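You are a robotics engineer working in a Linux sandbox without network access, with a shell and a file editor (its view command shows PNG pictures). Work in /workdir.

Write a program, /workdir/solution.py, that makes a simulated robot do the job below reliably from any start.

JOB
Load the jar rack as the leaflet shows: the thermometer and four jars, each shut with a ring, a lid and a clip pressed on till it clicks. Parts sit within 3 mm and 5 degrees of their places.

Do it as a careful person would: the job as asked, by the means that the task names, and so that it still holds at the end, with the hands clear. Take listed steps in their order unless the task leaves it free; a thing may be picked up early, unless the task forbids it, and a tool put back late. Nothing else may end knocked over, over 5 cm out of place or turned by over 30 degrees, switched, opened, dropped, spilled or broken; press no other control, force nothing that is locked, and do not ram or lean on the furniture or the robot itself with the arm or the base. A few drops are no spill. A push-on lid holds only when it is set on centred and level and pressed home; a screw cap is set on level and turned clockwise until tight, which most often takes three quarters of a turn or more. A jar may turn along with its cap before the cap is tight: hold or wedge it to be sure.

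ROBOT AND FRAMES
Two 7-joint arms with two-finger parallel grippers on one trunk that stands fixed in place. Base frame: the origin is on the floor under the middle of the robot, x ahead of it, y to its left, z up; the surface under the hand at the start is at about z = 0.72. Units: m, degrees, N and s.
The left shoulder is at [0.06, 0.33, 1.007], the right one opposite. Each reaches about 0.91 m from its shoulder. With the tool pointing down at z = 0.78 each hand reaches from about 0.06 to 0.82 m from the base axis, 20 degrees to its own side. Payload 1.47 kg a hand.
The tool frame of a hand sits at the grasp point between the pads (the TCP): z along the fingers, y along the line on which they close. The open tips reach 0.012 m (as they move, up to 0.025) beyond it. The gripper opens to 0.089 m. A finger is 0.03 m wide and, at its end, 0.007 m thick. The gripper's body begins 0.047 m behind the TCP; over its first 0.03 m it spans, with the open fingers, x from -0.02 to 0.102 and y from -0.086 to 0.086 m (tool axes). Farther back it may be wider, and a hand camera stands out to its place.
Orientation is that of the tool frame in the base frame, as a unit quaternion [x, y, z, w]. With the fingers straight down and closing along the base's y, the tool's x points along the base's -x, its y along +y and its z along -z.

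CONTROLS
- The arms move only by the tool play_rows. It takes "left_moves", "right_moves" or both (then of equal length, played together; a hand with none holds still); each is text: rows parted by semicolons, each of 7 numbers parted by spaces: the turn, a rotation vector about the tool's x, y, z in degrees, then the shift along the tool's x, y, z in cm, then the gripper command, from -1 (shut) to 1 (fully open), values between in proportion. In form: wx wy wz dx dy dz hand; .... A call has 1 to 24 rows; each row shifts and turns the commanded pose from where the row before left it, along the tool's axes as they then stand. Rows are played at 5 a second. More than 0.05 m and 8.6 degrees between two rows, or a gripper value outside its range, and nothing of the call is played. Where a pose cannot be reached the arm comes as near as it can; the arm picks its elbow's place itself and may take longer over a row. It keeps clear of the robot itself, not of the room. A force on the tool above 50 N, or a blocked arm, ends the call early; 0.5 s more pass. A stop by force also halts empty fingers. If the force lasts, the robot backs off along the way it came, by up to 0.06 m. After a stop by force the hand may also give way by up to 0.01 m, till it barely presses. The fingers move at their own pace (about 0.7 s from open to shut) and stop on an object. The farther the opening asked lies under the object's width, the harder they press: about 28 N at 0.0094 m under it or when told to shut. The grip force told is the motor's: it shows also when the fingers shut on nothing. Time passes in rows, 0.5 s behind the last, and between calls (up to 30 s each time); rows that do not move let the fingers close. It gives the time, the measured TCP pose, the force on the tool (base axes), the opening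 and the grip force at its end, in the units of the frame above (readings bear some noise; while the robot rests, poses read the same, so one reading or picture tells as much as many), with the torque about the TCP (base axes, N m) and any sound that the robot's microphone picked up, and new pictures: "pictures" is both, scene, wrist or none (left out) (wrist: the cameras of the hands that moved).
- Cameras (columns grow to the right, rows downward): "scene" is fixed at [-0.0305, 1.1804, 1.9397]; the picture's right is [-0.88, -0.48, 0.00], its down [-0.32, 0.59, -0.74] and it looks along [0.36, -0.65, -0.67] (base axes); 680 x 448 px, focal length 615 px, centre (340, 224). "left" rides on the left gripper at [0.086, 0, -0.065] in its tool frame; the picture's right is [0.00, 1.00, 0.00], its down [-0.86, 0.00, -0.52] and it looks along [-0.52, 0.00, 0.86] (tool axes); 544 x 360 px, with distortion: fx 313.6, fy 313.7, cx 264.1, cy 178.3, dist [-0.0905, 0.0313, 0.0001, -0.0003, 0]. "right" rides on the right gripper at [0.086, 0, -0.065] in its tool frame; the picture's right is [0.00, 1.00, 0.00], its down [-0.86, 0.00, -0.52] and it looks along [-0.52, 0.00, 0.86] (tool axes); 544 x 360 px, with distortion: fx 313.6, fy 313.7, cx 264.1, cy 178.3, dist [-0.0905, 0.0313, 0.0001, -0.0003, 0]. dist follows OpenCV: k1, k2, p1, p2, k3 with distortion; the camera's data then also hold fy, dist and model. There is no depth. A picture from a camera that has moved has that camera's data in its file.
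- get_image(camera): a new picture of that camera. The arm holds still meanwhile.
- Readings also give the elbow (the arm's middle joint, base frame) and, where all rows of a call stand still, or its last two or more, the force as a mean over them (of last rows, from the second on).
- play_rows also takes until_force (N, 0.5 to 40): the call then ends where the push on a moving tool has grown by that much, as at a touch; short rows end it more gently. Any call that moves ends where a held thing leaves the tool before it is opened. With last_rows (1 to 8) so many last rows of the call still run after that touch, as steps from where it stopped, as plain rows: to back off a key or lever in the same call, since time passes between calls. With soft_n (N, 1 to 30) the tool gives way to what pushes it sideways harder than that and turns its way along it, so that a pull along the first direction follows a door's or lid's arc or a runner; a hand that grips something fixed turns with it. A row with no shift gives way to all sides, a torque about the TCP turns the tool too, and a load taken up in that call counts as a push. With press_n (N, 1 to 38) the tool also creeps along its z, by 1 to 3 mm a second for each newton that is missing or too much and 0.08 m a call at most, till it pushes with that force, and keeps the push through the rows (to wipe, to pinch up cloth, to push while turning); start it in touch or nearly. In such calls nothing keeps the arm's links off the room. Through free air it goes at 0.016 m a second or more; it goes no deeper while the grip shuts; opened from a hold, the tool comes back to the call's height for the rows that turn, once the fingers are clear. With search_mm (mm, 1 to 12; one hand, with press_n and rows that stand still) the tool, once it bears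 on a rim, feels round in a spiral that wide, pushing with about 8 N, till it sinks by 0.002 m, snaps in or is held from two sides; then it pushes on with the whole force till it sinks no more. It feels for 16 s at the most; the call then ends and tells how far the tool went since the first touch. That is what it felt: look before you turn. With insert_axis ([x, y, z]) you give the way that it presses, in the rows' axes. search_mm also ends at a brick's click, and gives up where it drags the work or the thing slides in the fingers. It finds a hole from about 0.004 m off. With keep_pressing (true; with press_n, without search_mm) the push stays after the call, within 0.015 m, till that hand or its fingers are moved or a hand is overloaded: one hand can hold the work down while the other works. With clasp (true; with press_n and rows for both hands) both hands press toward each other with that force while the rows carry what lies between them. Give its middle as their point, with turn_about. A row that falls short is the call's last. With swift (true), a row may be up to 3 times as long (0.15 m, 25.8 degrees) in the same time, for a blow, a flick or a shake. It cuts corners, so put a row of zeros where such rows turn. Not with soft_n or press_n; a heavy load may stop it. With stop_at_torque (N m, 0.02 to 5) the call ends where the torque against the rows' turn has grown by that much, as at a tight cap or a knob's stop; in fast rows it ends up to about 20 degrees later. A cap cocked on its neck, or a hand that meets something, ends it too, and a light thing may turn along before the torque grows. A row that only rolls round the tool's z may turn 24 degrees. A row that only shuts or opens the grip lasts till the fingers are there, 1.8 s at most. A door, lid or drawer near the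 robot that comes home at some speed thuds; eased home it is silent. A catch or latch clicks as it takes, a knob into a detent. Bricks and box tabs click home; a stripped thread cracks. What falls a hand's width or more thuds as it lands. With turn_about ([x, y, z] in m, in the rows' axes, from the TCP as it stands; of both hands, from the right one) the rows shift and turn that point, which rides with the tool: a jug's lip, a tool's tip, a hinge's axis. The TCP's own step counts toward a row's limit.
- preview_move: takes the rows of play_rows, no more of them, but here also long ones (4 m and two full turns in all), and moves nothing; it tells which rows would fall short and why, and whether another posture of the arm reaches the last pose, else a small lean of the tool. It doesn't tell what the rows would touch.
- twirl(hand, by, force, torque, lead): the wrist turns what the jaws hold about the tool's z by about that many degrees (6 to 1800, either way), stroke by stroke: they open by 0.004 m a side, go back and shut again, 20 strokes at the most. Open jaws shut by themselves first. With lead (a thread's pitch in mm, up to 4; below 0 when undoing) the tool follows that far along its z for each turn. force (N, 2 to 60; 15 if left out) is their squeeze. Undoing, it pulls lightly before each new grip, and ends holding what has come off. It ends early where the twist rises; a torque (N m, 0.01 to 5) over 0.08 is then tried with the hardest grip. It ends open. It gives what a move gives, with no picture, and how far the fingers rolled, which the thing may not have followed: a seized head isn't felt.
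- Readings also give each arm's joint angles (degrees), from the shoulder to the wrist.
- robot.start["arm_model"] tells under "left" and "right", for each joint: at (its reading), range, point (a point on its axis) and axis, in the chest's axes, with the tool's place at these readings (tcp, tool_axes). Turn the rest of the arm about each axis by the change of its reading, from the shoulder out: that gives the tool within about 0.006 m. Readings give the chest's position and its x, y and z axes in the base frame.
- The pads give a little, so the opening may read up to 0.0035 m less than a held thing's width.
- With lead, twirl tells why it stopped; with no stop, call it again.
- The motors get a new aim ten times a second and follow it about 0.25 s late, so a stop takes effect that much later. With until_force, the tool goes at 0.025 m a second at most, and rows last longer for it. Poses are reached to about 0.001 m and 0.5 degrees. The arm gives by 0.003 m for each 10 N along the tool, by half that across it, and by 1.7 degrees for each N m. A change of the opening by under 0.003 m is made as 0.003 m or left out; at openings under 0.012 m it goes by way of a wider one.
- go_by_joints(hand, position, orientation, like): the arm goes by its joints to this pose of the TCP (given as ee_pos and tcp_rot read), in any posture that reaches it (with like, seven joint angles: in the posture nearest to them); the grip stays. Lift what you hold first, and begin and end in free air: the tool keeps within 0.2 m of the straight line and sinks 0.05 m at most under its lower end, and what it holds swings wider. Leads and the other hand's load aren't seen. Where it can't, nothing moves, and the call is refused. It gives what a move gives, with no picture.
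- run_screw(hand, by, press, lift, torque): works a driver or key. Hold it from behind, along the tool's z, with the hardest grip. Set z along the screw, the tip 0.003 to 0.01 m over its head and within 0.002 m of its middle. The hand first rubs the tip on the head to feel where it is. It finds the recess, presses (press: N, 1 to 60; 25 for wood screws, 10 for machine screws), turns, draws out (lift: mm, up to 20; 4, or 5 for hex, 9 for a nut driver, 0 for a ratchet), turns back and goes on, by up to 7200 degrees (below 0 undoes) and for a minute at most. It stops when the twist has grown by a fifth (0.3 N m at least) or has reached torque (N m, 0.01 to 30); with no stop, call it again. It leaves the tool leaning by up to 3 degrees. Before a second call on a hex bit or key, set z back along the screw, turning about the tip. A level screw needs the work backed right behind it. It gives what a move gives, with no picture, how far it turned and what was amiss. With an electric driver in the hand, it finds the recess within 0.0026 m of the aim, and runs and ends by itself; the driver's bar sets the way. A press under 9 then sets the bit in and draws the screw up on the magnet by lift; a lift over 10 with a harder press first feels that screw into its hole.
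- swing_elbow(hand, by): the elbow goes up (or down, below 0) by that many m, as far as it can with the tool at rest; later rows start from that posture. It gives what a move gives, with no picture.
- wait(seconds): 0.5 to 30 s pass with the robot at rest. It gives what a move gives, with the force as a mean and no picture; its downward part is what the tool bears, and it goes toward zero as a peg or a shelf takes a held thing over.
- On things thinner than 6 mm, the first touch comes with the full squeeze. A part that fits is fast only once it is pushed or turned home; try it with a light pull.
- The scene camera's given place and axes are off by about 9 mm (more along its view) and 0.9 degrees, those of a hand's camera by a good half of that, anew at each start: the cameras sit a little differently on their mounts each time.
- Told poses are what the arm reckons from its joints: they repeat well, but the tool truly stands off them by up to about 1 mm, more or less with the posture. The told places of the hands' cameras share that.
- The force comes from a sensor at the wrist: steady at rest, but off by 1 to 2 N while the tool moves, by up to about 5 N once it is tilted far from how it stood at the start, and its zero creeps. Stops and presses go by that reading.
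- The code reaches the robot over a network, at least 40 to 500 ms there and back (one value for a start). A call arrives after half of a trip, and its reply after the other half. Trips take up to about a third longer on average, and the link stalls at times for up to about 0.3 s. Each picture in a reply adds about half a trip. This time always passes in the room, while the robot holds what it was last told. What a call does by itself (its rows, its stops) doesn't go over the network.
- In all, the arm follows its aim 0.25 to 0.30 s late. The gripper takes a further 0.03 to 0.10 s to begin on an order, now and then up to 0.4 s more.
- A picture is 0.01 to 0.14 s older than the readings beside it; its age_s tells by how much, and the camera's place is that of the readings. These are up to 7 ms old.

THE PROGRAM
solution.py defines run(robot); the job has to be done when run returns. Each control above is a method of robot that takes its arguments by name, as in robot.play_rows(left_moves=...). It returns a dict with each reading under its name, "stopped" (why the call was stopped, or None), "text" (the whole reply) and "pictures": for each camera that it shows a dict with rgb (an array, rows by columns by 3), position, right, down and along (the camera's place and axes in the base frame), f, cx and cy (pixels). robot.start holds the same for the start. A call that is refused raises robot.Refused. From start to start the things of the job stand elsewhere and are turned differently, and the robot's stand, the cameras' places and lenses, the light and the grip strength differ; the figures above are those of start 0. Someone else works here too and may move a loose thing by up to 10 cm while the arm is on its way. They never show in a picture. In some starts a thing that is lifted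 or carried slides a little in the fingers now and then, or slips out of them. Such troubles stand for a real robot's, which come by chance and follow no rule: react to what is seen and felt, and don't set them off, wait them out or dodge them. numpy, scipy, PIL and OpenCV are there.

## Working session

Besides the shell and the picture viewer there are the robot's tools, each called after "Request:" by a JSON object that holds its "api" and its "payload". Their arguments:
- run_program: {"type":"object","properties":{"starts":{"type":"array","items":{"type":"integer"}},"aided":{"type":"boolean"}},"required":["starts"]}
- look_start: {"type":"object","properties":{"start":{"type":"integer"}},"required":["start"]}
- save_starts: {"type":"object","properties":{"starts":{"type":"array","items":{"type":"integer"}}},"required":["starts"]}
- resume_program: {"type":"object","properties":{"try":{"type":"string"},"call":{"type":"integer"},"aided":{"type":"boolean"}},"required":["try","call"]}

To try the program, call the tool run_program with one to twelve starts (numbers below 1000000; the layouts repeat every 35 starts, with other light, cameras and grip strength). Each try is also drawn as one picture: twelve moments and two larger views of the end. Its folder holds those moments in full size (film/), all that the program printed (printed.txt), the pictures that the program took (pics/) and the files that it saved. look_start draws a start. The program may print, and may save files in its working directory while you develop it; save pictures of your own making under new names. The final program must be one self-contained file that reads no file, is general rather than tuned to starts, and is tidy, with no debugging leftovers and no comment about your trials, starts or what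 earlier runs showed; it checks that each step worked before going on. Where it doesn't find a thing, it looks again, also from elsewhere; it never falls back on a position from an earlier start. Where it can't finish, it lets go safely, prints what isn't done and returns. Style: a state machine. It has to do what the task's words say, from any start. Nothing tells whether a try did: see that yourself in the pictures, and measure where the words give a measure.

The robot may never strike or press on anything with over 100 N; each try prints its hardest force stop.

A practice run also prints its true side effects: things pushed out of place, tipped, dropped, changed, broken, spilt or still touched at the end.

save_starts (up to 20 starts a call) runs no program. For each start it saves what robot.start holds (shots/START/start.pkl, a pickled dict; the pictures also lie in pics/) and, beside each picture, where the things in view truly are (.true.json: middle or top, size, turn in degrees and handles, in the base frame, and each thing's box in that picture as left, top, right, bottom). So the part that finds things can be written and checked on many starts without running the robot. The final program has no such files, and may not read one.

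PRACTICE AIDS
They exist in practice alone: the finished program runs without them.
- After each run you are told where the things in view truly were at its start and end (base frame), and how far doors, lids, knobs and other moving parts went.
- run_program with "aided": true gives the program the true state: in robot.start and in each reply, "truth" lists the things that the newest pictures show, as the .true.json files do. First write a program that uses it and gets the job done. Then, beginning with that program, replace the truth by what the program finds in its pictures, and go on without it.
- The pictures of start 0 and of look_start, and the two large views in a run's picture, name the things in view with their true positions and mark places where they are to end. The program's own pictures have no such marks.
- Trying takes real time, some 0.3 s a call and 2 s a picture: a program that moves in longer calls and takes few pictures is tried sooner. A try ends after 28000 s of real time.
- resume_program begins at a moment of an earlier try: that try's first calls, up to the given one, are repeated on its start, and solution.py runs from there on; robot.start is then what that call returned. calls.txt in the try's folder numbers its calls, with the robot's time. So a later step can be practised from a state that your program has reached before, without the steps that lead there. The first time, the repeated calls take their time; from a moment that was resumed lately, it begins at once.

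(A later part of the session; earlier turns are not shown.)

```bash
cd /workdir; cat src/e_find.py
```

```text
# ---------------------------------------------------------------- finding things in pictures

FLAT = np.array([1, 1, 0.001, 0.001, 0.001, 1])
VIEW_ERROR = 0.0003
TIPS = np.array([0, -12, 12, -24, 24]) * DEG
score_of = attrgetter("score")


def agreement(shape, frames, views, slop, masked=True):
    """For each of many poses, how well the pictures' edges run along the shape's outline, give or take slop."""
    total, count = np.zeros(len(frames)), np.zeros(len(frames))
    for view in views:
        if not view.inside(view.project(apply(frames[::1 + len(frames) // 8], shape.edges[:, :3]))).any():
            continue
        grain = cv2.GaussianBlur(view.grain, (0, 0), np.clip(0.6 * slop * view.scale(place_of(frames[0])), 0.5, 8))
        for first in range(0, len(frames), 160):
            part = slice(first, first + 160)
            points, tangents, shown = shape.outline(frames[part], view.eye)
            pixels, normal = view.normals(points, tangents)
            shown &= view.sees(pixels) if masked else view.inside(pixels)
            total[part] += np.sum(dot(view.sample(grain, pixels), doubled(normal)) * shown, -1)
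            count[part] += shown.sum(-1)
    return total / (count + 0.3 * count.max() + 1)


def uncovered(points, view, others):
    """Which of a cluster of points none of the other things hides."""
    middle = points.reshape(-1, 3).mean(0)
    way, size = view.eye - middle, np.linalg.norm(points - middle, axis=-1).max()
    free = np.ones(points.shape[:-1], bool)
    for other in others:
        along = np.clip((other.place - middle) @ way / (way @ way), 0, 1)
        if np.linalg.norm(middle + along * way - other.place) < size + other.kind.shape.size:
            free &= ~other.hides(points + 0.003 * unit(view.eye - points), view.eye)
    return free


def likeness(kind, frames, views, others=()):
    """For each of many poses, how much the kind's paint shows on it rather than beside it."""
    shares = []
    for marks in kind.marks, kind.beside:
        total, count = 0, 0.1
        for view in views:
            points, shown = shown_marks(marks, frames, view.eye)
            pixels, shown = view.project(points), shown * uncovered(points, view, others)
            seen = shown * view.sees(pixels)
            total += np.sum(view.paint(kind.paint, pixels) * seen, -1)
            count += seen.sum(-1) + 0.3 * shown.sum(-1) / len(views)
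        shares.append(total / count)
    return 1.15 * (shares[0] - 0.7 * shares[1])


def in_sight(shape, frames, view, masked=True):
    points, tangents, shown = shape.outline(frames, view.eye)
    pixels = view.project(points)
    return points, tangents, shown & (view.sees(pixels) if masked else view.inside(pixels))


def exposure(thing, outlook, others):
    """How many of a thing's edge samples would show."""
    points, _, shown = in_sight(thing.kind.shape, thing.frame, outlook)
    return np.sum(shown & uncovered(points, outlook, others))


def sightings(shape, frame, view, reach, others=(), masked=True):
    """The shape's visible edge samples, with offset, clearness and slope of the edges found there."""
    points, tangents, shown = in_sight(shape, frame, view, masked)
    shown &= uncovered(points, view, others)
    if not shown.any():
        return np.zeros((0, 3)), np.zeros(0), np.zeros(0), np.zeros((0, 3))
    return points[shown], *view.edges(points[shown], tangents[shown], reach)


def leverage(points, slope, pivot):
    """How edge offsets answer to a shift along, and a turn about, the pivot's axes."""
    return np.c_[slope @ pivot[:3, :3], np.cross(points - place_of(pivot), slope) @ pivot[:3, :3]]


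def robust_step(rows, offsets, clear, spread, moved, reach):
    """The step that explains the offsets best, given each unknown's spread and how far it has moved."""
    rows, step = rows * spread, np.zeros(len(spread))
    for _ in range(5):
        weight = clear / (1 + ((offsets - rows @ step) / max(0.4, reach / 3)) ** 2)
        step = np.linalg.solve((rows.T * weight) @ rows + np.eye(len(spread)),
                               (rows.T * weight) @ offsets - moved / spread)
    return step * spread


def settle(kind, frame, views, spread, others=(), axes=np.eye(3), reaches=(3, 3, 2, 2)):
    """Pulls a pose onto the pictures' edges; each picture may be off a little. The score tells how much shows there."""
    spread = np.r_[spread, np.full(3 * len(views), VIEW_ERROR * (len(views) > 1) + 1e-6)]
    moved = np.zeros(len(spread))
    for reach in reaches:
        seen = [sightings(kind.shape, shifted(frame, nudge), view, reach, others)
                for view, nudge in zip(views, moved[6:].reshape(-1, 3))]
        points, offsets, clear, slope = map(np.concatenate, zip(*seen))
        pivot = pose(axes, place_of(frame))
        rows = np.c_[leverage(points, slope, pivot), block_diag(*[sighting[3] for sighting in seen])]
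        step = robust_step(rows, offsets, clear, spread, moved, reach)
        frame, moved = pivot @ motion(step[:6]) @ np.linalg.inv(pivot) @ frame, moved + step
    slack = 0.5 + 0.0003 * np.linalg.norm(slope, axis=1)
    found = np.sum(clear * np.exp(-((offsets - rows @ step) / slack) ** 2))
    found /= 0.7 * len(clear) + 0.3 * sum(in_sight(kind.shape, frame, view)[2].sum() for view in views) + 10
    return Thing(kind, frame, found * np.clip(kind.plain + likeness(kind, frame[None], views, others)[0], 0, 1))


def narrow(kind, frames, views, slop, spread, others=(), axes=np.eye(3), tries=4):
    """The best fit near any of many rough poses: rank, scatter and rank again, then settle the best few."""
    dice = np.random.default_rng(0)
    scatter, given = spread / spread[:3].max(), frames[:len(frames) == 1]
    while True:
        merit = agreement(kind.shape, frames, views, slop) + 0.3 * likeness(kind, frames, views)
        frames = frames[np.argsort(-merit)[:16]]
        if slop < 0.0015:
            break
        steps = dice.normal(size=(len(frames), 320 // len(frames), 6)) * scatter * 0.7 * slop
        steps[:, 0] = 0
        pivots = pose(axes, place_of(frames))[:, None]
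        frames = (pivots @ motion(steps) @ np.linalg.inv(pivots) @ frames[:, None]).reshape(-1, 4, 4)
        slop *= 0.55
    fits = [settle(kind, frame, views, spread, others, axes) for frame in (*given, *frames[:tries])]
    return max(fits, key=score_of)


def looseness(kind, shift=0.004):
    """The spread of a pose: its shift, and a turn that moves the thing's rim as far."""
    return shift * np.r_[1, 1, 1, np.ones(3) / kind.shape.size]


def track(thing, views, others, slop=0.004):
    """The thing where the pictures show it now, if it has but slid a little."""
    others = [other for other in others if other is not thing]
    return narrow(thing.kind, thing.frame[None], views, slop, FLAT * looseness(thing.kind), others)


def showing(views, point):
    return [view for view in views if view.sees(view.project(point[None]))[0]]


def find_furniture(kind, views, others):
    """Looks all over the table, but for the others' places, for one of the large things."""
    spots = grid(np.arange(0.25, 1.05, 0.035), around(0.7, 0.035), [TABLE])
    spots = spots[np.all([apart(spots, other.place) > 0.1 for other in others] + [spots[:, 2] > 0], 0)]
    frames = pose(headings(15)[:1 if kind is RACK else 24 if kind is LEAFLET else 6, None], spots).reshape(-1, 4, 4)
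    frames = frames[np.argsort(-likeness(kind, frames, views))]
    fits, (tries, step) = [], (6, 0.04) if kind is LEAFLET else (16, 0.2)
    while len(fits) < tries and not any(fit.score > max(1.3 * kind.sure, 0.38) for fit in fits):
        away = apart(place_of(frames), place_of(frames[0]))
        best, frames = frames[away < 0.1][:12], frames[away > step]
        for twist in headings(15, 90) if kind is RACK else UPRIGHT if kind is LEAFLET else headings(90):
            fits.append(narrow(kind, best @ pose(twist, 0 * Z), views, 0.02, FLAT * looseness(kind), tries=1))
    return max(fits, key=score_of)


class Planes:
    """The pictures laid onto level planes and averaged there: edges agree at the height where they truly are."""
    CELL, STOREY, BORDER = 0.002, 0.004, 40

    def __init__(self, views, middle, reach):
        self.views, self.made = views, {}
        xs, ys = (middle[i] + around(reach[i] + self.BORDER * self.CELL, self.CELL) for i in (0, 1))
        self.points = grid(xs, ys, [0]).reshape(len(xs), len(ys), 3)

    def layers(self, storey, paint):
        """The two parts of the edges' doubled normals, and the paint."""
        if (storey, paint) not in self.made:
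            total, count = 0, 0.5
            for view in self.views:
                pixels = view.project(self.points + storey * self.STOREY * Z)
                seen = cv2.erode(view.sees(pixels).astype(np.float32), None)[..., None]
                grain = grain_of(view.sample(view.smooth, pixels), 0.05 * view.sample(view.light, pixels))
                total, count = total + seen * np.dstack([grain * [-1, 1], view.paint(paint, pixels)]), count + seen
            self.made[storey, paint] = cv2.split(cv2.GaussianBlur((total / count).astype(np.float32), (0, 0), 0.7))
        return self.made[storey, paint]

    def match(self, kind, frame):
        """For each cell, how well the kind would fit there, turned and raised like the frame."""
        points, tangents, shown = kind.shape.outline(frame, 10 * Z)
        shown = np.flatnonzero(shown & (np.abs(tangents[:, 2]) < 0.7))
        shown = shown[::1 + len(shown) // 45]
        points, tangents = points[shown], unit(tangents[shown] * (1, 1, 0))
        normals = doubled(np.cross(tangents, Z)) / (len(shown) + 8)
        beyond = points + 0.035 * tangents * np.sign(dot(points, tangents))[:, None]
        terms = [(point, layer, weight * normal[layer]) for places, weight in ((points, 1), (beyond, -0.6))
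                 for point, normal in zip(places, normals) for layer in (0, 1)]
        for marks, weight in (kind.marks, 0.3), (kind.beside, -0.2):
            points, shown = shown_marks(marks, frame, 10 * Z)
            terms += [(point, 2, weight * share / shown.sum()) for point, share in zip(points, shown) if share]
        rows, columns = np.array(self.points.shape[:2]) - 2 * self.BORDER
        merit = np.zeros((rows, columns), np.float32)
        for point, layer, weight in terms:
            i, j = np.clip(np.rint(point[:2] / self.CELL).astype(int) + self.BORDER, 0, 2 * self.BORDER)
            image = self.layers(round(point[2] / self.STOREY), kind.paint)[layer]
            cv2.scaleAdd(image[i:i + rows, j:j + columns], weight, merit, merit)
        return merit

    def search(self, kind):
        """Rough poses of all that looks like the kind, best first."""
        ways = [np.concatenate([kind.resting(leaning(360 if kind.spins and pitch % 180 == 0 else 10, pitch), floor)
                                for floor in floors]) for pitch, floors in kind.rests]
        spots = self.points[self.BORDER:-self.BORDER, self.BORDER:-self.BORDER]
        merits, rough = [], []
        for frames in ways + [kind.resting(turns, TABLE) for turns in kind.leans]:
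            best, which = 0, 0
            for index, frame in enumerate(frames):
                merit = self.match(kind, frame)
                best, which = np.maximum(merit, best), np.where(merit > best, index, which)
            peaks = (best == cv2.dilate(best, np.ones((11, 11) if kind.spins else (5, 5)))) & (best > 0.15)
            merits.append(best[peaks])
            rough.append(shifted(frames[which[peaks]], spots[peaks]))
        merits, rough = np.concatenate(merits), np.concatenate(rough)
        if len(rough) and not kind.spins:
            merits = merits + agreement(kind.shape, rough, self.views, 0.002)
        return rough[np.argsort(-merits)]


def air_under(thing, others):
    """The gap between a thing and what is under it; below zero if it would stick in that."""
    points, inset = apply(thing.frame, thing.kind.shape.skin), 0.0012
    gap = points[:, 2].min() - TABLE
    for other in others:
        if other.kind is not LEAFLET and apart(other.place, thing.place) < other.kind.shape.size + 0.04:
            inverse = np.linalg.inv(other.frame)
            hit = first_hit(other.kind.shape.solids, apply(inverse, points + 0.01 * Z),
                            apply(inverse, points - 0.09 * Z), inset)
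            gap = min(gap, 0.1 * np.min(hit, where=hit > 0, initial=1) - 0.01 - inset)
    return gap


def at_rest(thing, views, others=()):
    """The thing as it would lie firm on a floor, if it nearly does; that is the likelier pose."""
    kind, frame = thing.kind, thing.frame
    for pitch, floors in kind.rests:
        up = frame[2, :3] * (1, 1, 0) if kind.spins else np.sign(frame[2, 1]) * Y
        up = np.sin(pitch * DEG) * unit(up) + np.cos(pitch * DEG) * Z
        if frame[2, :3] @ up > np.cos(8 * DEG):
            turns = aligning(frame[:3, :3] @ up, Z) @ frame[None, :3, :3]
            firm = min((kind.resting(turns, floor)[0] for floor in floors), key=lambda f: abs(f[2, 3] - frame[2, 3]))
            if abs(firm[2, 3] - frame[2, 3]) < 0.005:
                firm = settle(kind, shifted(firm, thing.place * (1, 1, 0)), views, FLAT * looseness(kind), others)
                return Thing(kind, firm.frame, 1.12 * firm.score)
    return Thing(kind, frame)


def evenness(thing, views, others):
    """How evenly edges of all directions bear a fit out; a shadow's border only bears out those along it."""
    seen = [sightings(thing.kind.shape, thing.frame, view, 2, others) for view in views]
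    _, offsets, clear, slope = map(np.concatenate, zip(*seen))
    support = clear * np.exp(-(offsets / (0.7 + 0.0003 * np.linalg.norm(slope, axis=1))) ** 2)
    normals = np.r_[unit(slope), np.sqrt(0.03 * len(slope) + 0.1) * np.eye(3)]
    weights = np.r_[len(support) * support / (support.sum() + 1e-6), 1, 1, 1]
    return eigh((normals.T * weights) @ normals, normals.T @ normals, eigvals_only=True)[0]


def refit(kind, frame, views, others=(), slop=0.003, tips=(0,)):
    """The resting thing near a rough pose, which is also tried tipped about its x by each of the angles."""
    views = showing(views, place_of(frame))
    if not views:
        return Thing(kind, frame)
    fits = [narrow(kind, frame @ pose(turn(X, [tip]), 0 * Z), views, slop, looseness(kind), others, tries=2)
            for tip in tips]
    if kind.spins and abs(frame[2, 2]) < 0.5:
        reversed_ = pose(turn(Z, np.pi) @ frame[:3, :3], place_of(frame) + np.outer(around(0.012, 0.004), frame[:3, 2]))
        fits.append(narrow(kind, reversed_, views, slop, looseness(kind), others, tries=2))
    fits += [at_rest(fit, views, others) for fit in fits]
    for fit in fits:
        fit.score *= 1 - 0.25 * ramp(abs(air_under(fit, others)), 0.001, 0.005)
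        if not kind.spins:
            fit.score *= 1 - 0.6 * ramp(evenness(fit, views, others), 0.68, 0.35)
    return max(fits, key=score_of)


def find_parts(kind, planes, others=(), likely=()):
    """All that may be parts of a kind on the floors or at the likely poses, best first, but for the other things."""
    def fresh(place, known):
        return all(np.linalg.norm(place - thing.place) > 0.02 for thing in known if thing.kind is kind)

    fits = [refit(kind, frame, planes.views, others, slop) for frame in likely for slop in (0.002, 0.006)]
    for frame in planes.search(kind):
        away = np.array([np.linalg.norm(fit.place - place_of(frame)) for fit in fits])
        taken = any(gap < 0.045 and fit.score > 0.5 for gap, fit in zip(away, fits)) and kind.spins
        if fresh(place_of(frame), others) and not taken and np.sum(away < 0.02) < 3:
            fits.append(refit(kind, frame, planes.views, others))
        if len(fits) > 2 * len(likely) + kind.count * (4 if kind.spins else 9):
            break
    found = []
    for fit in sorted(fits, key=score_of, reverse=True):
        if fit.score > 0.8 * kind.sure and fresh(fit.place, [*found, *others]):
            found.append(fit)
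    return found


def spun_like(thing, frame):
    """The thing's pose; if it is round, spun about its axis to be most like the frame."""
    if not thing.kind.spins:
        return thing.frame
    return pose(aligning(frame[:3, 2], thing.frame[:3, 2]) @ frame[:3, :3], thing.place)


def lies_at(kind, frame, views, others, tolerance=0.004):
    """The thing, if the pictures show it within a tolerance of a pose, and no lean or lift fits them better."""
    firm = narrow(kind, frame[None], views, 0.003, FLAT * looseness(kind), others)
    free = narrow(kind, frame[None], views, 0.004, looseness(kind), others)
    for fit in firm, free:
        if (fit.score > max(0.7 * kind.sure, free.score / 1.12) and abs(fit.place[2] - frame[2, 3]) < 0.003
                and apart(fit.place, place_of(frame)) < tolerance
                and angle_between(spun_like(fit, frame), frame) < tolerance / 0.045):
            return Thing(kind, pose(firm.frame[:3, :3], (*fit.place[:2], frame[2, 3])), fit.score)
    return None


def measure_load(load, view, hold):
    """Where a held thing is in the tool's frame. It may have slid or turned between the pads, but seldom has."""
    kind, frame, axes = load.kind, view.tool @ load.frame, view.tool[:3, :3]
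    sliding, turning = (looseness(kind) * (1, 0.1, 1, 0.1, share, 0.1) for share in (0.1, 1))
    pivot = pose(axes, apply(frame, np.array([hold.middle]) / 1000)[0])
    swung = pivot @ pose(turn(Y, around(110, 5) * DEG), 0 * Z) @ np.linalg.inv(pivot) @ frame
    fits = {1.0: settle(kind, frame, [view], sliding * (0.2, 1, 0.2, 1, 1, 1), axes=axes),
            1.1: narrow(kind, frame[None], [view], 0.004, sliding, axes=axes),
            1.25: narrow(kind, frame[None], [view], 0.006, turning, axes=axes),
            1.4: narrow(kind, swung, [view], 0.006, turning, axes=axes)}
    best = fits[max(fits, key=lambda doubt: fits[doubt].score / doubt)]
    if best.score < 0.8 * kind.sure:
        return Thing(kind, load.frame, best.score)
    return Thing(kind, np.linalg.inv(view.tool) @ spun_like(best, frame), best.score)


def tool_for_load(load, target, like):
    """The tool's pose that brings a held thing to a target; of many such poses, the one most like the given."""
    return spun_like(Thing(load.kind, target), like @ load.frame) @ np.linalg.inv(load.frame)


def learn_table(lens, views):
    """The table's colour is the commonest one among the lit pixels."""
    chroma = np.concatenate([view.chroma[view.smooth.max(-1) > 0.6 * np.median(view.smooth)] for view in views])
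    counts, bins, _ = np.histogram2d(*chroma.T, bins=around(0.6, 0.01))
    peak = np.unravel_index(np.argmax(ndimage.gaussian_filter(counts, 1.5)), counts.shape)
    lens.table = (bins[list(peak)] + 0.005).astype(np.float32)


def find_mount(lens, finger_views):
    """A first place of the camera on the hand, from where the fingers show."""
    shifts = grid(around(0.022, 0.002), around(0.016, 0.002), around(0.022, 0.002))
    lens.mount = CAMERA_MOUNT
    merit = sum(agreement(finger_shape(view.gap), view.tool @ pose(UPRIGHT, -shifts), [view], 0.0015, masked=False)
                for view in finger_views)
    lens.mount = shifted(CAMERA_MOUNT, shifts[np.argmax(merit)])


def calibrate(lens, finger_views, views, things):
    """Fits the camera's place on the hand and the poses of flat things together."""
    spread = np.r_[[0.003] * 3, [0.6 * DEG] * 3, np.concatenate([FLAT * looseness(t.kind) for t in things])]
    moved = np.zeros(len(spread))
    for reach in 6, 5, 4, 3, 3, 2, 2, 2:
        rows, offsets, clear = [], [], []
        sources = [(view, 0, sightings(finger_shape(view.gap), view.tool, view, reach + 2, masked=False))
                   for view in finger_views]
        sources += [(view, 6 * slot, sightings(thing.kind.shape, thing.frame, view, reach, set(things) - {thing}))
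                    for view in views for slot, thing in enumerate(things, 1)]
        for view, slot, (points, offset, weight, slope) in sources:
            block = np.zeros((len(points), len(spread)))
            block[:, :6] = -leverage(points, slope, view.camera)
            if slot:
                block[:, slot:slot + 6] = leverage(points, slope, pose(np.eye(3), things[slot // 6 - 1].place))
            rows, offsets, clear = rows + [block], offsets + [offset], clear + [weight * (1 if slot else 2)]
        step = robust_step(*map(np.concatenate, (rows, offsets, clear)), spread, moved, reach)
        moved += step
        lens.mount = lens.mount @ motion(step[:6])
        for thing, part in zip(things, step[6:].reshape(-1, 6)):
            thing.frame = pose(turn(part[3:], 1.0) @ thing.frame[:3, :3], thing.place + part[:3])
```

```bash
cd /workdir; sed -n 1,330p src/g_job.py
```

```text
# ---------------------------------------------------------------- what is where

SEAT_HEIGHTS = {JAR: 0.049, RING: 0.0805, LID: 0.0897, CLIP: 0.091, THERMOMETER: 0.078}
TUBE = len(CUPS)
JAR_TOP = BOARD + 0.08


class Bench:
    """What is known of the table: the furniture, the loose parts, and the stack of parts on each seat of the rack.

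    Hints are where parts may be. One with a score was glimpsed there; one without is a place to search round.
    """

    def __init__(self):
        self.furniture, self.loose, self.hints = {}, [], []
        self.stacks, self.clicked = [[] for _ in range(TUBE + 1)], set()
        self.clutter, self.ends = TABLE + 0.28, np.array([-0.6, 0.6])

    @property
    def seated(self):
        return sum(self.stacks, [])

    @property
    def things(self):
        return [*self.furniture.values(), *self.loose, *self.seated]

    def others(self, thing):
        return [other for other in self.things if other is not thing]

    def ground(self, without=None):
        """The height map, with walls beyond the table's ends."""
        walls = 2.0 * ((Ground.YS < self.ends[0]) | (Ground.YS > self.ends[1]))
        return Ground(self.clutter + walls, self.others(without) + [hint for hint in self.hints if hint.score])

    def airspace(self):
        """The ground for free moves: while jars are loose, one may have been put anywhere."""
        floor = JAR_TOP if self.furniture and self.due is JAR else TABLE
        return Ground(np.clip(self.ground().height, floor, TABLE + 0.28))

    def missing(self, kind):
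        return kind.count - sum(thing.kind is kind for thing in self.things)

    def suspect(self, kind, place):
        self.hints.insert(0, Thing(kind, pose(np.eye(3), (*place[:2], BOARD))))

    def doubt(self, thing):
        """Asks for a close look at a thing's place, and then for a search round it."""
        self.suspect(thing.kind, thing.place)
        self.hints.insert(0, Thing(thing.kind, thing.frame, thing.kind.sure))

    def weed(self):
        """Drops the hints that known parts account for."""
        self.hints = [hint for hint in self.hints if self.missing(hint.kind) and not (
            hint.score and any(np.linalg.norm(hint.place - thing.place) < 0.02 for thing in self.loose))]

    def seat_frame(self, kind, seat):
        """Where a part belongs. The rack's x is kept on the side of its square that lies nearest to the base's y."""
        rack, stack = self.furniture[RACK].frame, self.stacks[seat]
        middle = apply(rack, np.c_[np.r_[CUPS, [[0, 0]]] / 1000, np.zeros(TUBE + 1)])[seat]
        if stack:
            middle = stack[-1 if kind is CLIP else 0].place
        return pose(rack[:3, :3], (*middle[:2], TABLE + SEAT_HEIGHTS[kind]))

    def bearer(self, seat):
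        """What the next part on a seat comes to lie on; None for no seat."""
        return None if seat is None else [self.furniture[RACK], *self.stacks[seat]][-1]

    def open_seats(self, kind):
        level, seats = (0, [TUBE]) if kind is THERMOMETER else (PARTS.index(kind), range(TUBE))
        return {seat: self.seat_frame(kind, seat) for seat in seats if len(self.stacks[seat]) == level}

    @property
    def holder(self):
        """Where the thermometer stands on its board."""
        return self.furniture[JAR_BOARD].frame @ pose(np.eye(3), np.r_[HOLDER / 1000, SEAT_HEIGHTS[THERMOMETER]])

    def likely(self, kind, place=0 * Z, reach=np.inf):
        """The poses near a place that are made for a kind of part."""
        frames = [*self.open_seats(kind).values()] + [self.holder] * (kind is THERMOMETER)
        return [frame for frame in frames if apart(place_of(frame), place) < reach]

    @property
    def due(self):
        """The kind of part whose turn it is."""
        return next((kind for kind in PARTS if self.open_seats(kind)), None)

    @property
    def unpressed(self):
        """The seats on which a clip stands that has not clicked yet."""
        return [seat for seat, stack in enumerate(self.stacks)
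                if stack and stack[-1].kind is CLIP and seat not in self.clicked]

    @property
    def undone(self):
        done = [part.kind for part in self.seated if part.kind is not CLIP] + [CLIP] * len(self.clicked)
        return [kind.name for kind in PARTS if done.count(kind) < kind.count]

    def adopt(self, thing, views):
        """Notes a part that was found: as seated if it lies on an open seat, or else as loose."""
        for seat, frame in self.open_seats(thing.kind).items():
            if np.linalg.norm(thing.place - place_of(frame)) < 0.01:
                seated = lies_at(thing.kind, frame, views, self.things)
                if seated:
                    return self.stacks[seat].append(seated)
        return self.loose.append(thing)

    def move_rack(self, frame):
        rack = self.furniture[RACK]
        frame = nearest_turn(frame, 90, rack.frame[:3, 0])
        for thing in self.seated:
            thing.frame = frame @ np.linalg.inv(rack.frame) @ thing.frame
        rack.frame = frame


# ---------------------------------------------------------------- moving and looking

TOUCH, PUSH = 4.0, 42.0
SURVEY_SPOTS = (((0.52, 0.33, 1.21), (0.62, 0.28, TABLE), 0), ((0.76, 0.33, 1.20), (0.68, 0.28, TABLE), 0),
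                ((0.66, 0.06, 1.20), (0.69, 0.08, TABLE), -15))


def nearest_turn(frame, step, heading):
    """The frame, turned about its z by the multiple of a step that brings its x nearest to a heading."""
    return max(frame @ pose(headings(step), 0 * Z), key=lambda option: option[:3, 0] @ heading)


def hovering(tool):
    return shifted(backed_off(tool), (HOVER - 0.02) * Z)


def eased(need):
    """The least amounts along a way that meet each need and change gently."""
    steps = np.arange(len(need))
    return np.maximum(need - 0.02 * np.abs(steps - steps[:, None]), 0).max(1)[:, None]


class Body:
    """Both arms with their cameras. One works while the other is parked; the load is posed in the tool's frame."""

    def __init__(self, robot, bench):
        self.robot, self.bench = robot, bench
        self.arms = [Arm(robot, side) for side in ("left", "right")]
        self.lenses = {arm: Lens(robot.start["pictures"][arm.side]) for arm in self.arms}
        self.parked = set()
        self.load = None

    def play(self, arm, *goals, **options):
        """As Arm.play, but a stop is trouble, unless it is the touch that was asked for."""
        stopped = arm.play(goals, **options)
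        if stopped and "left the tool" in stopped and self.load:
            self.lose_load(arm)
        if stopped and "until_force" not in options:
            arm.play(arm.trail, step=0.02)
            raise (OutOfReach if stopped == "out of reach" else Trouble)(f"a move was {stopped}")
        return bool(stopped)

    def lose_load(self, arm):
        kind, self.load = self.load.kind, None
        self.bench.suspect(kind, place_of(arm.measured))
        raise Trouble(f"the {kind.name} slipped out of the fingers")

    def check_load(self, arm, view, hold):
        """Measures the load anew. Where the fingers' opening cannot tell that it is there, the picture has to."""
        load = self.load = measure_load(self.load, view, hold)
        unfelt = load.kind is RING or hold.width < 7
        if arm.read("finger_gap") < hold.width / 1000 - 0.007 or unfelt and load.score < 0.6 * load.kind.sure:
            self.lose_load(arm)
        return load

    def has_room(self, arm, tool, hold):
        ground = self.bench.ground()
        return (ground.room_to_grip(shifted(tool, 0.004 * Z)[None], hold.width / 1000, SLACKS[-1])[0] > 0
                and np.isfinite(ground.strain(arm, hovering(tool)[None])[1][0]))

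    def carried(self, tool):
        return [Thing(self.load.kind, tool @ self.load.frame)] if self.load else []

    def bulk(self, arm):
        """Points all over the hand and its load, with the room that they need in free moves."""
        points = [part[0] for part in hand_cloud(arm.gap, 0.0)]
        points += [apply(load.frame, load.kind.shape.skin) for load in self.carried(np.eye(4))]
        return np.concatenate(points), 0.02, 0.018

    def park(self, arm):
        if arm not in self.parked:
            self.reach(arm, arm.tool_at(raised(-18 * DEG, 10 * DEG)))
            self.parked.add(arm)

    def travel(self, arm, goal):
        for other in self.arms:
            if other is not arm:
                self.park(other)
        self.parked.discard(arm)
        self.reach(arm, goal)

    def reach(self, arm, goal):
        """Takes the tool to a pose. A poor posture of the arm is put right; with a load, only if it has to be."""
        with suppress(OutOfReach):
            if self.load or not arm.wound_up:
                self.sweep(arm, goal)
                if self.load or not arm.wound_up:
                    return
        self.unwind(arm)
        self.sweep(arm, goal)

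    def unwind(self, arm):
        """With the upper arm about upright, the joints can turn back while the hand hardly moves."""
        q = arm.solve(arm.aim[None])[0][0]
        swing, roll = np.clip(q[0], -10 * DEG, 60 * DEG), np.clip(q[6], -2, 2)
        with suppress(OutOfReach):
            self.sweep(arm, arm.tool_at(raised(swing, 2 * DEG, roll)))
        arm.jump(raised(swing, 10 * DEG, roll))

    def sweep(self, arm, goal):
        """Takes the tool to a pose, high enough over everything on the way and within the table's ends."""
        way, bulk = arm.route(goal), self.bulk(arm)
        for side, end in zip((-1, 1), self.bench.ends):
            out = np.max(side * apply(way, bulk[0])[..., 1], 1)
            way = shifted(way, -side * eased(out - max(side * end, out[0], out[-1])) * Y)
        lift = eased(-self.bench.airspace().clearance(way, [bulk])) * (len(way) > 2)
        self.play(arm, *shifted(way, lift * Z)[int(lift[0, 0] < 0.002):], goal, step=0.048, rest=1)
        droop = arm.forward(arm.solve(goal[None])[0])[1][0, 3, 2] - arm.read("elbow")[2]
        if droop > 0.03:
            arm.reading = self.robot.swing_elbow(hand=arm.side, by=float(droop))

    def regard(self, arm, tool, thing=None):
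        """A picture from over a pose; from a little aside, if the load or something else would hide the thing."""
        offsets = grid(around(0.06, 0.03), around(0.06, 0.03), [0])
        tools, cost = shifted(hovering(tool), offsets), np.linalg.norm(offsets, axis=1)
        if thing:
            ground, others = self.bench.ground(), self.bench.others(thing)
            shown = np.array([exposure(thing, Outlook(self.lenses[arm], place, arm.gap), others + self.carried(place))
                              for place in tools])
            fits = np.isfinite(ground.strain(arm, tools)[1]) & (ground.clearance(tools, [self.bulk(arm)]) > 0)
            cost = np.where(fits | (cost == 0), 2.5 * cost - np.minimum(shown / (shown.max() + 1), 0.75), np.inf)
        self.travel(arm, tools[np.argmin(cost)])
        return self.look(arm)

    def look(self, arm):
        picture = self.robot.get_image(camera=arm.side)["pictures"][arm.side]
        return View(picture, self.lenses[arm], float(arm.read("finger_gap")))

    def look_at(self, point, distance, count=2, arms=None):
        """Pictures of a point from well apart, by the arm that gets there most easily."""
        compass = np.arange(0, 360, 30) * DEG
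        heading, bearing, rise, farther = grid(compass, compass, np.radians((48, 60, 72, 88)), (0, 0.1)).T
        ways = np.c_[np.cos(rise) * np.cos(bearing), np.cos(rise) * np.sin(bearing), np.sin(rise)]
        tools = tool_for_view(point + (distance + farther[:, None]) * ways, point, heading)
        ground, airspace = self.bench.ground(), self.bench.airspace()
        sight = point + 0.01 * Z + np.arange(0.05, distance, 0.01)[:, None] * ways[:, None]
        cost = 0.1 * np.sum(ground.under(sight, 0.009) > sight[..., 2], 1) + np.abs(rise - 60 * DEG)
        cost += 1 + tools[:, 2, 2] + 12 * farther
        cloud = [(part[0], 0.02, 0.015) for part in hand_cloud(FULL_GAP, 0.0)]
        cost[np.minimum(ground.clearance(tools, cloud), airspace.clearance(tools, cloud)) < 0] = np.inf
        options = {arm: ground.strain(arm, tools) for arm in arms or self.arms}
        arm = min(options, key=lambda arm: np.sort(cost + options[arm][1])[8] + 0.3 * (arm in self.parked))
        (q, strain), views = options[arm], []
        for _ in range(count):
            total = cost + strain + 0.4 * np.abs(q - arm.joints).max(1)
            if not np.isfinite(total.min()):
                break
            self.travel(arm, tools[np.argmin(total)])
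            views.append(self.look(arm))
            alike = ways @ ways[np.argmin(total)]
            cost = np.where(alike < np.cos(15 * DEG), cost + 4 * ramp(alike, np.cos(50 * DEG), 1), np.inf)
        return views

    def lower(self, arm, desired, view, beyond=0.0):
        """Goes down to a pose as seen in the view, and beyond it, till a touch.

        Returns whether there was a touch, and the height that is left over the pose.
        """
        goal = pose(arm.aim[:3, :3] @ view.tool[:3, :3].T @ desired[:3, :3], place_of(desired + arm.aim - view.tool))
        entry = backed_off(goal)
        self.play(arm, shifted(entry, (arm.aim[2, 3] - entry[2, 3]) * Z), rest=1)
        sag = arm.aim[2, 3] - arm.measured[2, 3]
        creep = [backed_off(goal, by) for by in spaced(-beyond, 0.006, 0.002)[::-1]]
        touched = self.play(arm, entry, *creep, step=0.01, until_force=TOUCH)
        return touched, arm.measured[2, 3] + sag - goal[2, 3]

    def rise(self, arm):
        self.play(arm, backed_off(arm.aim), hovering(arm.aim), step=0.015, rest=1)

    def open_round(self, arm, tool, width):
        """Opens the fingers round a thing as widely as is handy and as there is room for."""
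        ground = self.bench.ground()
        slack = next((slack for slack in SLACKS if ground.room_to_grip(tool[None], width, slack)[0] > 0), SLACKS[-1])
        arm.play(gap=width + 2 * slack, rest=1)

    def let_go(self, arm):
        self.load = None
        self.open_round(arm, arm.aim, round(float(arm.read("finger_gap")), 3))
        self.rise(arm)
        arm.play(gap=FULL_GAP, rest=1)

    def grip(self, arm, kind, width):
        if kind is RING:
            self.pinch_lightly(arm, width)
        else:
            arm.play(gap=max(width - 0.0095, 0), rest=2)
        if not -0.006 < arm.read("finger_gap") - width < 0.004:
            raise Trouble(f"the fingers did not close on the {kind.name}")

    @staticmethod
    def pinch_lightly(arm, width):
        """Feels for the opening at which the pads just hold a rubber ring; a harder grip squeezes it out."""
        gap = width - 0.002
        for attempt in range(14):
            arm.play(gap=gap, rest=2)
            force = arm.read("grip_force")
            if 0.25 < force < 1.05:
                return
            arm.play(gap=gap + 0.006)
            gap += min((force - 0.6) / 3000, 0.0003 if attempt else 0.002) if force > 1 else -0.00015
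        raise Trouble("no light grip on the ring")

    @staticmethod
    def press(arm, force):
        """Pushes down harder and harder, yielding sideways, till something clicks or gives way; then eases off.

        Returns how far the tool sank.
        """
        aim, start, rest = arm.aim, place_of(arm.measured), arm.read("ft_force")
        for _ in range(16):
            push = arm.read("ft_force") - rest
            if arm.clicks or np.linalg.norm(push) > force or start[2] - arm.measured[2, 3] > 0.004:
                break
            if arm.play([shifted(arm.aim, push * (1, 1, 0) / 3000 - min(force / 4000, 0.004) * Z)], step=0.002):
```

```bash
cd /workdir; sed -n 330,650p src/g_job.py
```

```text
            if arm.play([shifted(arm.aim, push * (1, 1, 0) / 3000 - min(force / 4000, 0.004) * Z)], step=0.002):
                break
        arm.play([shifted(aim, place_of(arm.measured) - start)], step=0.005, rest=1)
        return start[2] - arm.measured[2, 3]

    def coax(self, arm, left):
        """Lets a load that bears on a chamfer find its way in. Returns the height that is left then."""
        level = arm.measured[2, 3] - left
        if self.press(arm, 9) > 0.002:
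            self.play(arm, shifted(arm.aim, (level - 0.007 - arm.measured[2, 3]) * Z), step=0.002, until_force=TOUCH)
        return arm.measured[2, 3] - level


# ---------------------------------------------------------------- the state machine

class Job:
    """Each state is a method that returns the next one."""
    MOST_TROUBLES, MOST_MOVES, MOST_SURVEYS = 40, 70, 7

    def __init__(self, robot):
        self.bench = Bench()
        self.body = Body(robot, self.bench)
        self.move, self.failures, self.combed = None, [], set()
        self.troubles = self.streak = self.moves = self.surveys = 0

    def run(self):
        state = self.survey
        while state:
            try:
                state = state()
            except (Trouble, self.body.robot.Refused) as trouble:
                print(f"Trouble: {trouble}.")
                self.troubles, self.streak = self.troubles + 1, self.streak + 1
                state = self.recover if self.troubles < self.MOST_TROUBLES + 5 else None
        print(f"Not done: {', '.join(self.bench.undone)}." if self.bench.undone else "The rack is loaded.")

    def survey(self):
        """Looks over the whole table from high up, each time from a little elsewhere."""
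        body, bench = self.body, self.bench
        if self.surveys == self.MOST_SURVEYS:
            return self.finish
        aside = 0.03 * (self.surveys % 4) * np.array([-1, (-1) ** self.surveys, 0])
        self.surveys, self.streak = self.surveys + 1, 0
        views, close_ups = {arm: [] for arm in body.arms}, {}
        for arm, lens in body.lenses.items():
            mirror = np.array([1, arm.outward, 1])
            for eye, target, heading in SURVEY_SPOTS:
                body.travel(arm, tool_for_view(eye * mirror + aside, target * mirror, heading * arm.outward * DEG))
                views[arm].append(body.look(arm))
            if not bench.furniture:
                arm.play(gap=0.03, rest=2)
                close_ups[arm] = [views[arm][-1], body.look(arm)]
                arm.play(gap=FULL_GAP)
                learn_table(lens, views[arm])
                find_mount(lens, close_ups[arm])
        high, furniture = sum(views.values(), []), {}
        for kind in FURNITURE:
            found = bench.furniture and track(bench.furniture[kind], high, bench.things)
            if not found or found.score < kind.sure:
                found = max(found or Thing(kind, None), find_furniture(kind, high, furniture.values()), key=score_of)
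            if found.score < kind.sure * (1 if self.surveys == 1 else 0.7):
                return self.survey
            furniture[kind] = found
        if bench.furniture:
            bench.move_rack(furniture.pop(RACK).frame)
        else:
            furniture[RACK].frame = nearest_turn(furniture[RACK].frame, 90, Y)
        bench.furniture.update(furniture)
        bench.loose, bench.hints, bench.clutter = [], [], TABLE + 0.15
        bench.ends = table_ends(high) + (-0.02, 0.02)
        for arm in reversed(close_ups):
            around_rack = body.look_at(bench.furniture[RACK].place, 0.33, 3, [arm])
            calibrate(body.lenses[arm], close_ups[arm], views[arm] + around_rack,
                      [bench.furniture[kind] for kind in (RACK, JAR_BOARD, LID_BOARD)])
        return partial(self.sort_out, high)

    def sort_out(self, views):
        """Takes what is plain to see for known, and notes the rest for a closer look."""
        bench = self.bench
        for kind in filter(bench.missing, PARTS):
            planes = Planes(views, (0.62, bench.ends.mean()), (0.33, np.ptp(bench.ends) / 2 - 0.06))
            found = find_parts(kind, planes, bench.things, bench.likely(kind))
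            for thing in found[:2 * kind.count + 1]:
                plain = kind.spins and tilt_of(thing.frame) < 0.01 and thing.score > 1.3 * kind.sure
                if plain and bench.missing(kind) and apart(thing.place, bench.furniture[RACK].place) > 0.1:
                    bench.loose.append(thing)
                else:
                    bench.hints.append(thing)
        bench.hints.append(Thing(THERMOMETER, bench.holder, THERMOMETER.sure))
        bench.weed()
        bench.clutter = find_clutter(views, bench.things + bench.hints)
        return self.choose

    def choose(self):
        """Picks the next part, its grip and where it goes; or else, where to look."""
        bench, kind = self.bench, self.bench.due
        bench.weed()
        if kind is None or self.troubles >= self.MOST_TROUBLES or self.moves >= self.MOST_MOVES:
            return self.finish
        if self.streak >= 4:
            return self.survey
        if bench.unpressed:
            return partial(self.press_home, bench.unpressed[0])
        hint = next((hint for hint in bench.hints if hint.kind is kind), None)
        if hint:
            return partial(self.inspect, hint)
        things = [thing for thing in bench.loose if thing.kind is kind]
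        self.move = things and plan_move(things, bench.open_seats(kind), self.body.arms, bench.ground, self.failures)
        if self.move:
            self.moves += 1
            return self.grasp
        if things and bench.hints:
            return partial(self.inspect, bench.hints[0])
        return self.comb if bench.missing(kind) and (kind, self.surveys) not in self.combed else self.survey

    def comb(self):
        """Lays out a search from close by, starting at the board that the missing kind came on."""
        bench, kind = self.bench, self.bench.due
        self.combed.add((kind, self.surveys))
        home = bench.furniture[LID_BOARD if kind in (LID, CLIP) else JAR_BOARD].frame
        spots = apply(home, grid((-0.09, 0.09), (-0.13, 0.08), [0]))
        spots = np.r_[spots, grid((0.4, 0.6, 0.8), around(0.5, 0.25), [0])[:15 * (self.surveys > 1)]]
        for spot in sorted(spots, key=lambda spot: -apart(spot, apply(home, -0.1 * Y[None])[0])):
            bench.suspect(kind, spot)
        return self.choose

    def inspect(self, hint):
        """Takes a close look at a place where a part may be."""
        bench, kind = self.bench, hint.kind
        views = self.body.look_at(hint.place, 0.2 if hint.score else 0.27)
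        bench.hints.remove(hint)
        reach = 0.03 if hint.score else 0.15
        likely = bench.likely(kind, hint.place, reach) + [hint.frame] * bool(hint.score)
        found = views and find_parts(kind, Planes(views, hint.place, (reach, reach)), bench.things, likely)
        if not hint.score:
            bench.hints[:0] = found[:bench.missing(kind) + 1]
        elif found:
            thing = refit(kind, found[0].frame, views, bench.things, tips=[0] if kind.spins else TIPS)
            if thing.score > kind.sure * (1 if kind.spins or self.combed else 1.3):
                bench.adopt(thing, views)
        return self.choose

    def grasp(self):
        """Looks at the part from just above, goes down round it and lifts it."""
        body, bench, move = self.body, self.bench, self.move
        arm, kind, width = move.arm, move.thing.kind, move.hold.width / 1000
        view = body.regard(arm, move.source @ move.grip, move.thing)
        bench.loose.remove(move.thing)
        bench.suspect(kind, move.thing.place)
        seen = track(Thing(kind, move.source), [view], bench.things)
        if seen.score < 0.7 * kind.sure or apart(seen.place, move.thing.place) > 0.006:
            self.failures.append(move.source @ move.grip)
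            raise Trouble(f"the {kind.name} is not where it was")
        move.source = spun_like(seen, move.source)
        tool = move.source @ move.grip
        self.failures.append(tool)
        body.open_round(arm, tool, width)
        tight = bench.ground().room_to_grip(tool[None], width, SLACKS[-1])[0] < 0.002
        touched, left = body.lower(arm, tool, view, beyond=0.005 * tight)
        if left > 0.003:
            raise Trouble(f"the fingers met something on their way down to the {kind.name}")
        if touched or tight:
            body.play(arm, backed_off(arm.aim, tip_depth(width) - tip_depth(arm.gap) + 0.0007 if touched else -left))
        body.grip(arm, kind, width)
        body.load = Thing(kind, np.linalg.inv(move.grip))
        body.rise(arm)
        self.failures.pop()
        return self.hand_over if move.target is None else self.carry

    def hand_over(self):
        """Turns a lid the right way up: the other hand takes it from its far side, and then sets it down."""
        body, move = self.body, self.move
        giver, taker = sorted(body.arms, key=lambda arm: arm is not move.arm)
        offer, grip = plan_hand_over(body.load, giver, taker, self.bench.ground())
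        body.travel(giver, offer)
        body.parked.clear()
        lid = offer @ body.load.frame
        body.reach(taker, lid @ shifted(grip, HOVER * Z))
        view = body.look(taker)
        seen = narrow(LID, lid[None], [view], 0.006, looseness(LID) * (1, 1, 1, 0.2, 0.2, 0.2))
        if seen.score < 0.7 * LID.sure:
            raise Trouble("the lid is not to be seen in the other hand")
        tool = shifted(lid @ grip, seen.place - place_of(lid) + place_of(taker.aim - view.tool))
        body.play(taker, tool @ pose(np.eye(3), -0.04 * Z), rest=1)
        body.play(taker, tool, step=0.005, until_force=TOUCH)
        body.grip(taker, LID, move.hold.width / 1000)
        body.load, move.arm = Thing(LID, np.linalg.inv(grip)), taker
        giver.play(gap=FULL_GAP, rest=2)
        body.play(giver, giver.aim @ pose(np.eye(3), -0.1 * Z), step=0.02)
        return self.recover

    def carry(self, tries=2):
        """Brings the part over its place, and measures both there till the way down is known."""
        body, move = self.body, self.move
        arm, kind = move.arm, move.thing.kind
        tool = tool_for_load(body.load, shifted(move.target, kind.drop * Z), move.target @ move.grip)
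        for _ in range(4):
            view = body.regard(arm, tool, self.bench.bearer(move.seat))
            load = body.check_load(arm, view, move.hold)
            if move.seat is not None:
                self.measure_seat(move.seat, view)
                seat = nearest_turn(self.bench.seat_frame(kind, move.seat), 180, move.target[:3, 0])
                move.target = spun_like(Thing(kind, seat), move.target)
            former, tool = tool, tool_for_load(load, shifted(move.target, kind.drop * Z), tool)
            if apart(place_of(tool), place_of(former)) < 0.005 and angle_between(tool, former) < 4 * DEG:
                return partial(self.put, tool, view, tries)
            if angle_between(tool, move.target @ move.grip) > 15 * DEG and not body.has_room(arm, tool, move.hold):
                raise Trouble(f"the {kind.name} has turned in the fingers")
        raise Trouble(f"the {kind.name} keeps shifting in the fingers")

    def measure_seat(self, seat, view):
        bench, load = self.bench, self.body.load
        things = bench.things + self.body.carried(view.tool)
        seen = track(bench.furniture[RACK], [view], things)
        if seen.score > (0.8 if bench.stacks[seat] else 0.45) * RACK.sure:
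            bench.move_rack(seen.frame)
        elif not bench.stacks[seat]:
            self.streak += 4
            raise Trouble("the rack is not where it was")
        stack = bench.stacks[seat]
        for thing in stack[-2 if load.kind is LID else -1:]:
            seen = track(thing, [view], things, 0.003)
            if seen.score > 0.6 * thing.kind.sure and apart(seen.place, thing.place) < 0.005:
                thing.frame = seen.frame
            elif thing is stack[-1]:
                self.failures.append(self.move.target @ self.move.grip)
                bench.doubt(stack.pop())
                raise Trouble(f"the {thing.kind.name} is not to be seen on its seat")

    def put(self, tool, view, tries):
        """Sets the part down till it bears, presses a clip home, and lets go."""
        body, move = self.body, self.move
        arm, kind = move.arm, move.thing.kind
        arm.clicks, seats = 0, move.seat is not None
        touched, left = body.lower(arm, tool, view, beyond=0.0 if kind.drop else 0.008)
        if left > kind.leeway and seats and kind is not RING:
            left = body.coax(arm, left)
        if (left > (kind.leeway if seats else 0.011) or not (touched or kind.drop)) and not arm.clicks:
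            body.rise(arm)
            if tries > 1:
                return partial(self.carry, tries - 1)
            self.failures.append(tool)
            raise Trouble(f"the {kind.name} did not go home")
        if seats and kind is CLIP:
            body.press(arm, PUSH)
            if arm.clicks:
                self.bench.clicked.add(move.seat)
        self.bench.hints.pop(0)
        self.bench.suspect(kind, place_of(move.target))
        body.let_go(arm)
        return self.verify

    def verify(self):
        """Looks whether the part lies as it was set down."""
        bench, move = self.bench, self.move
        kind, release = move.thing.kind, shifted(move.arm.aim, place_of(move.arm.aim - hovering(move.arm.aim)))
        view = self.body.regard(move.arm, release, Thing(kind, move.target))
        thing = lies_at(kind, move.target, [view], bench.things, 0.01 if move.seat is None else 0.004)
        bench.hints.pop(0)
        if not thing and move.seat not in bench.clicked:
            bench.doubt(Thing(kind, move.target))
            raise Trouble(f"the {kind.name} does not lie as it should")
        (bench.loose if move.seat is None else bench.stacks[move.seat]).append(thing or Thing(kind, move.target))
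        self.streak = 0
        return self.choose

    def press_home(self, seat):
        """Pushes with the shut finger tips on a clip that takes more force than a grip can pass on."""
        body, bench = self.body, self.bench
        clip = bench.stacks[seat][-1]
        arm, tool = plan_press(clip, body.arms, bench.ground(clip))
        view = body.regard(arm, tool, clip)
        seen = track(clip, [view], bench.things)
        if seen.score < 0.7 * CLIP.sure or apart(seen.place, clip.place) > 0.005:
            bench.doubt(bench.stacks[seat].pop())
            raise Trouble("the clip no longer stands on its lid")
        arm.clicks = 0
        arm.play(gap=0, rest=2)
        if body.lower(arm, shifted(tool, seen.place - clip.place), view, beyond=0.006)[0]:
            body.press(arm, PUSH)
        body.rise(arm)
        arm.play(gap=FULL_GAP)
        if not arm.clicks:
            bench.loose.append(bench.stacks[seat].pop())
            raise Trouble("the clip did not click")
        bench.clicked.add(seat)
        return self.choose

    def recover(self):
        """Sets down what the hand holds, at the worst right where it is, and gets clear."""
        body, move = self.body, self.move
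        if body.load:
            load = body.check_load(move.arm, body.look(move.arm), move.hold)
            tool = plan_set_down(load, move, self.bench.ground(), self.failures) if self.streak < 9 else None
            if tool is None:
                body.play(move.arm, shifted(move.arm.aim, (TABLE - move.arm.aim[2, 3]) * Z), until_force=TOUCH)
            else:
                self.failures.append(tool)
                body.lower(move.arm, tool, body.regard(move.arm, tool), beyond=0.025)
                self.failures.pop()
            self.bench.suspect(body.load.kind, place_of(move.arm.aim))
        for arm in body.arms:
            if arm.gap < FULL_GAP:
                body.let_go(arm)
        return self.choose if self.bench.furniture else self.survey

    def finish(self):
        for arm in self.body.arms:
            self.body.park(arm)


def run(robot):
    Job(robot).run()
```

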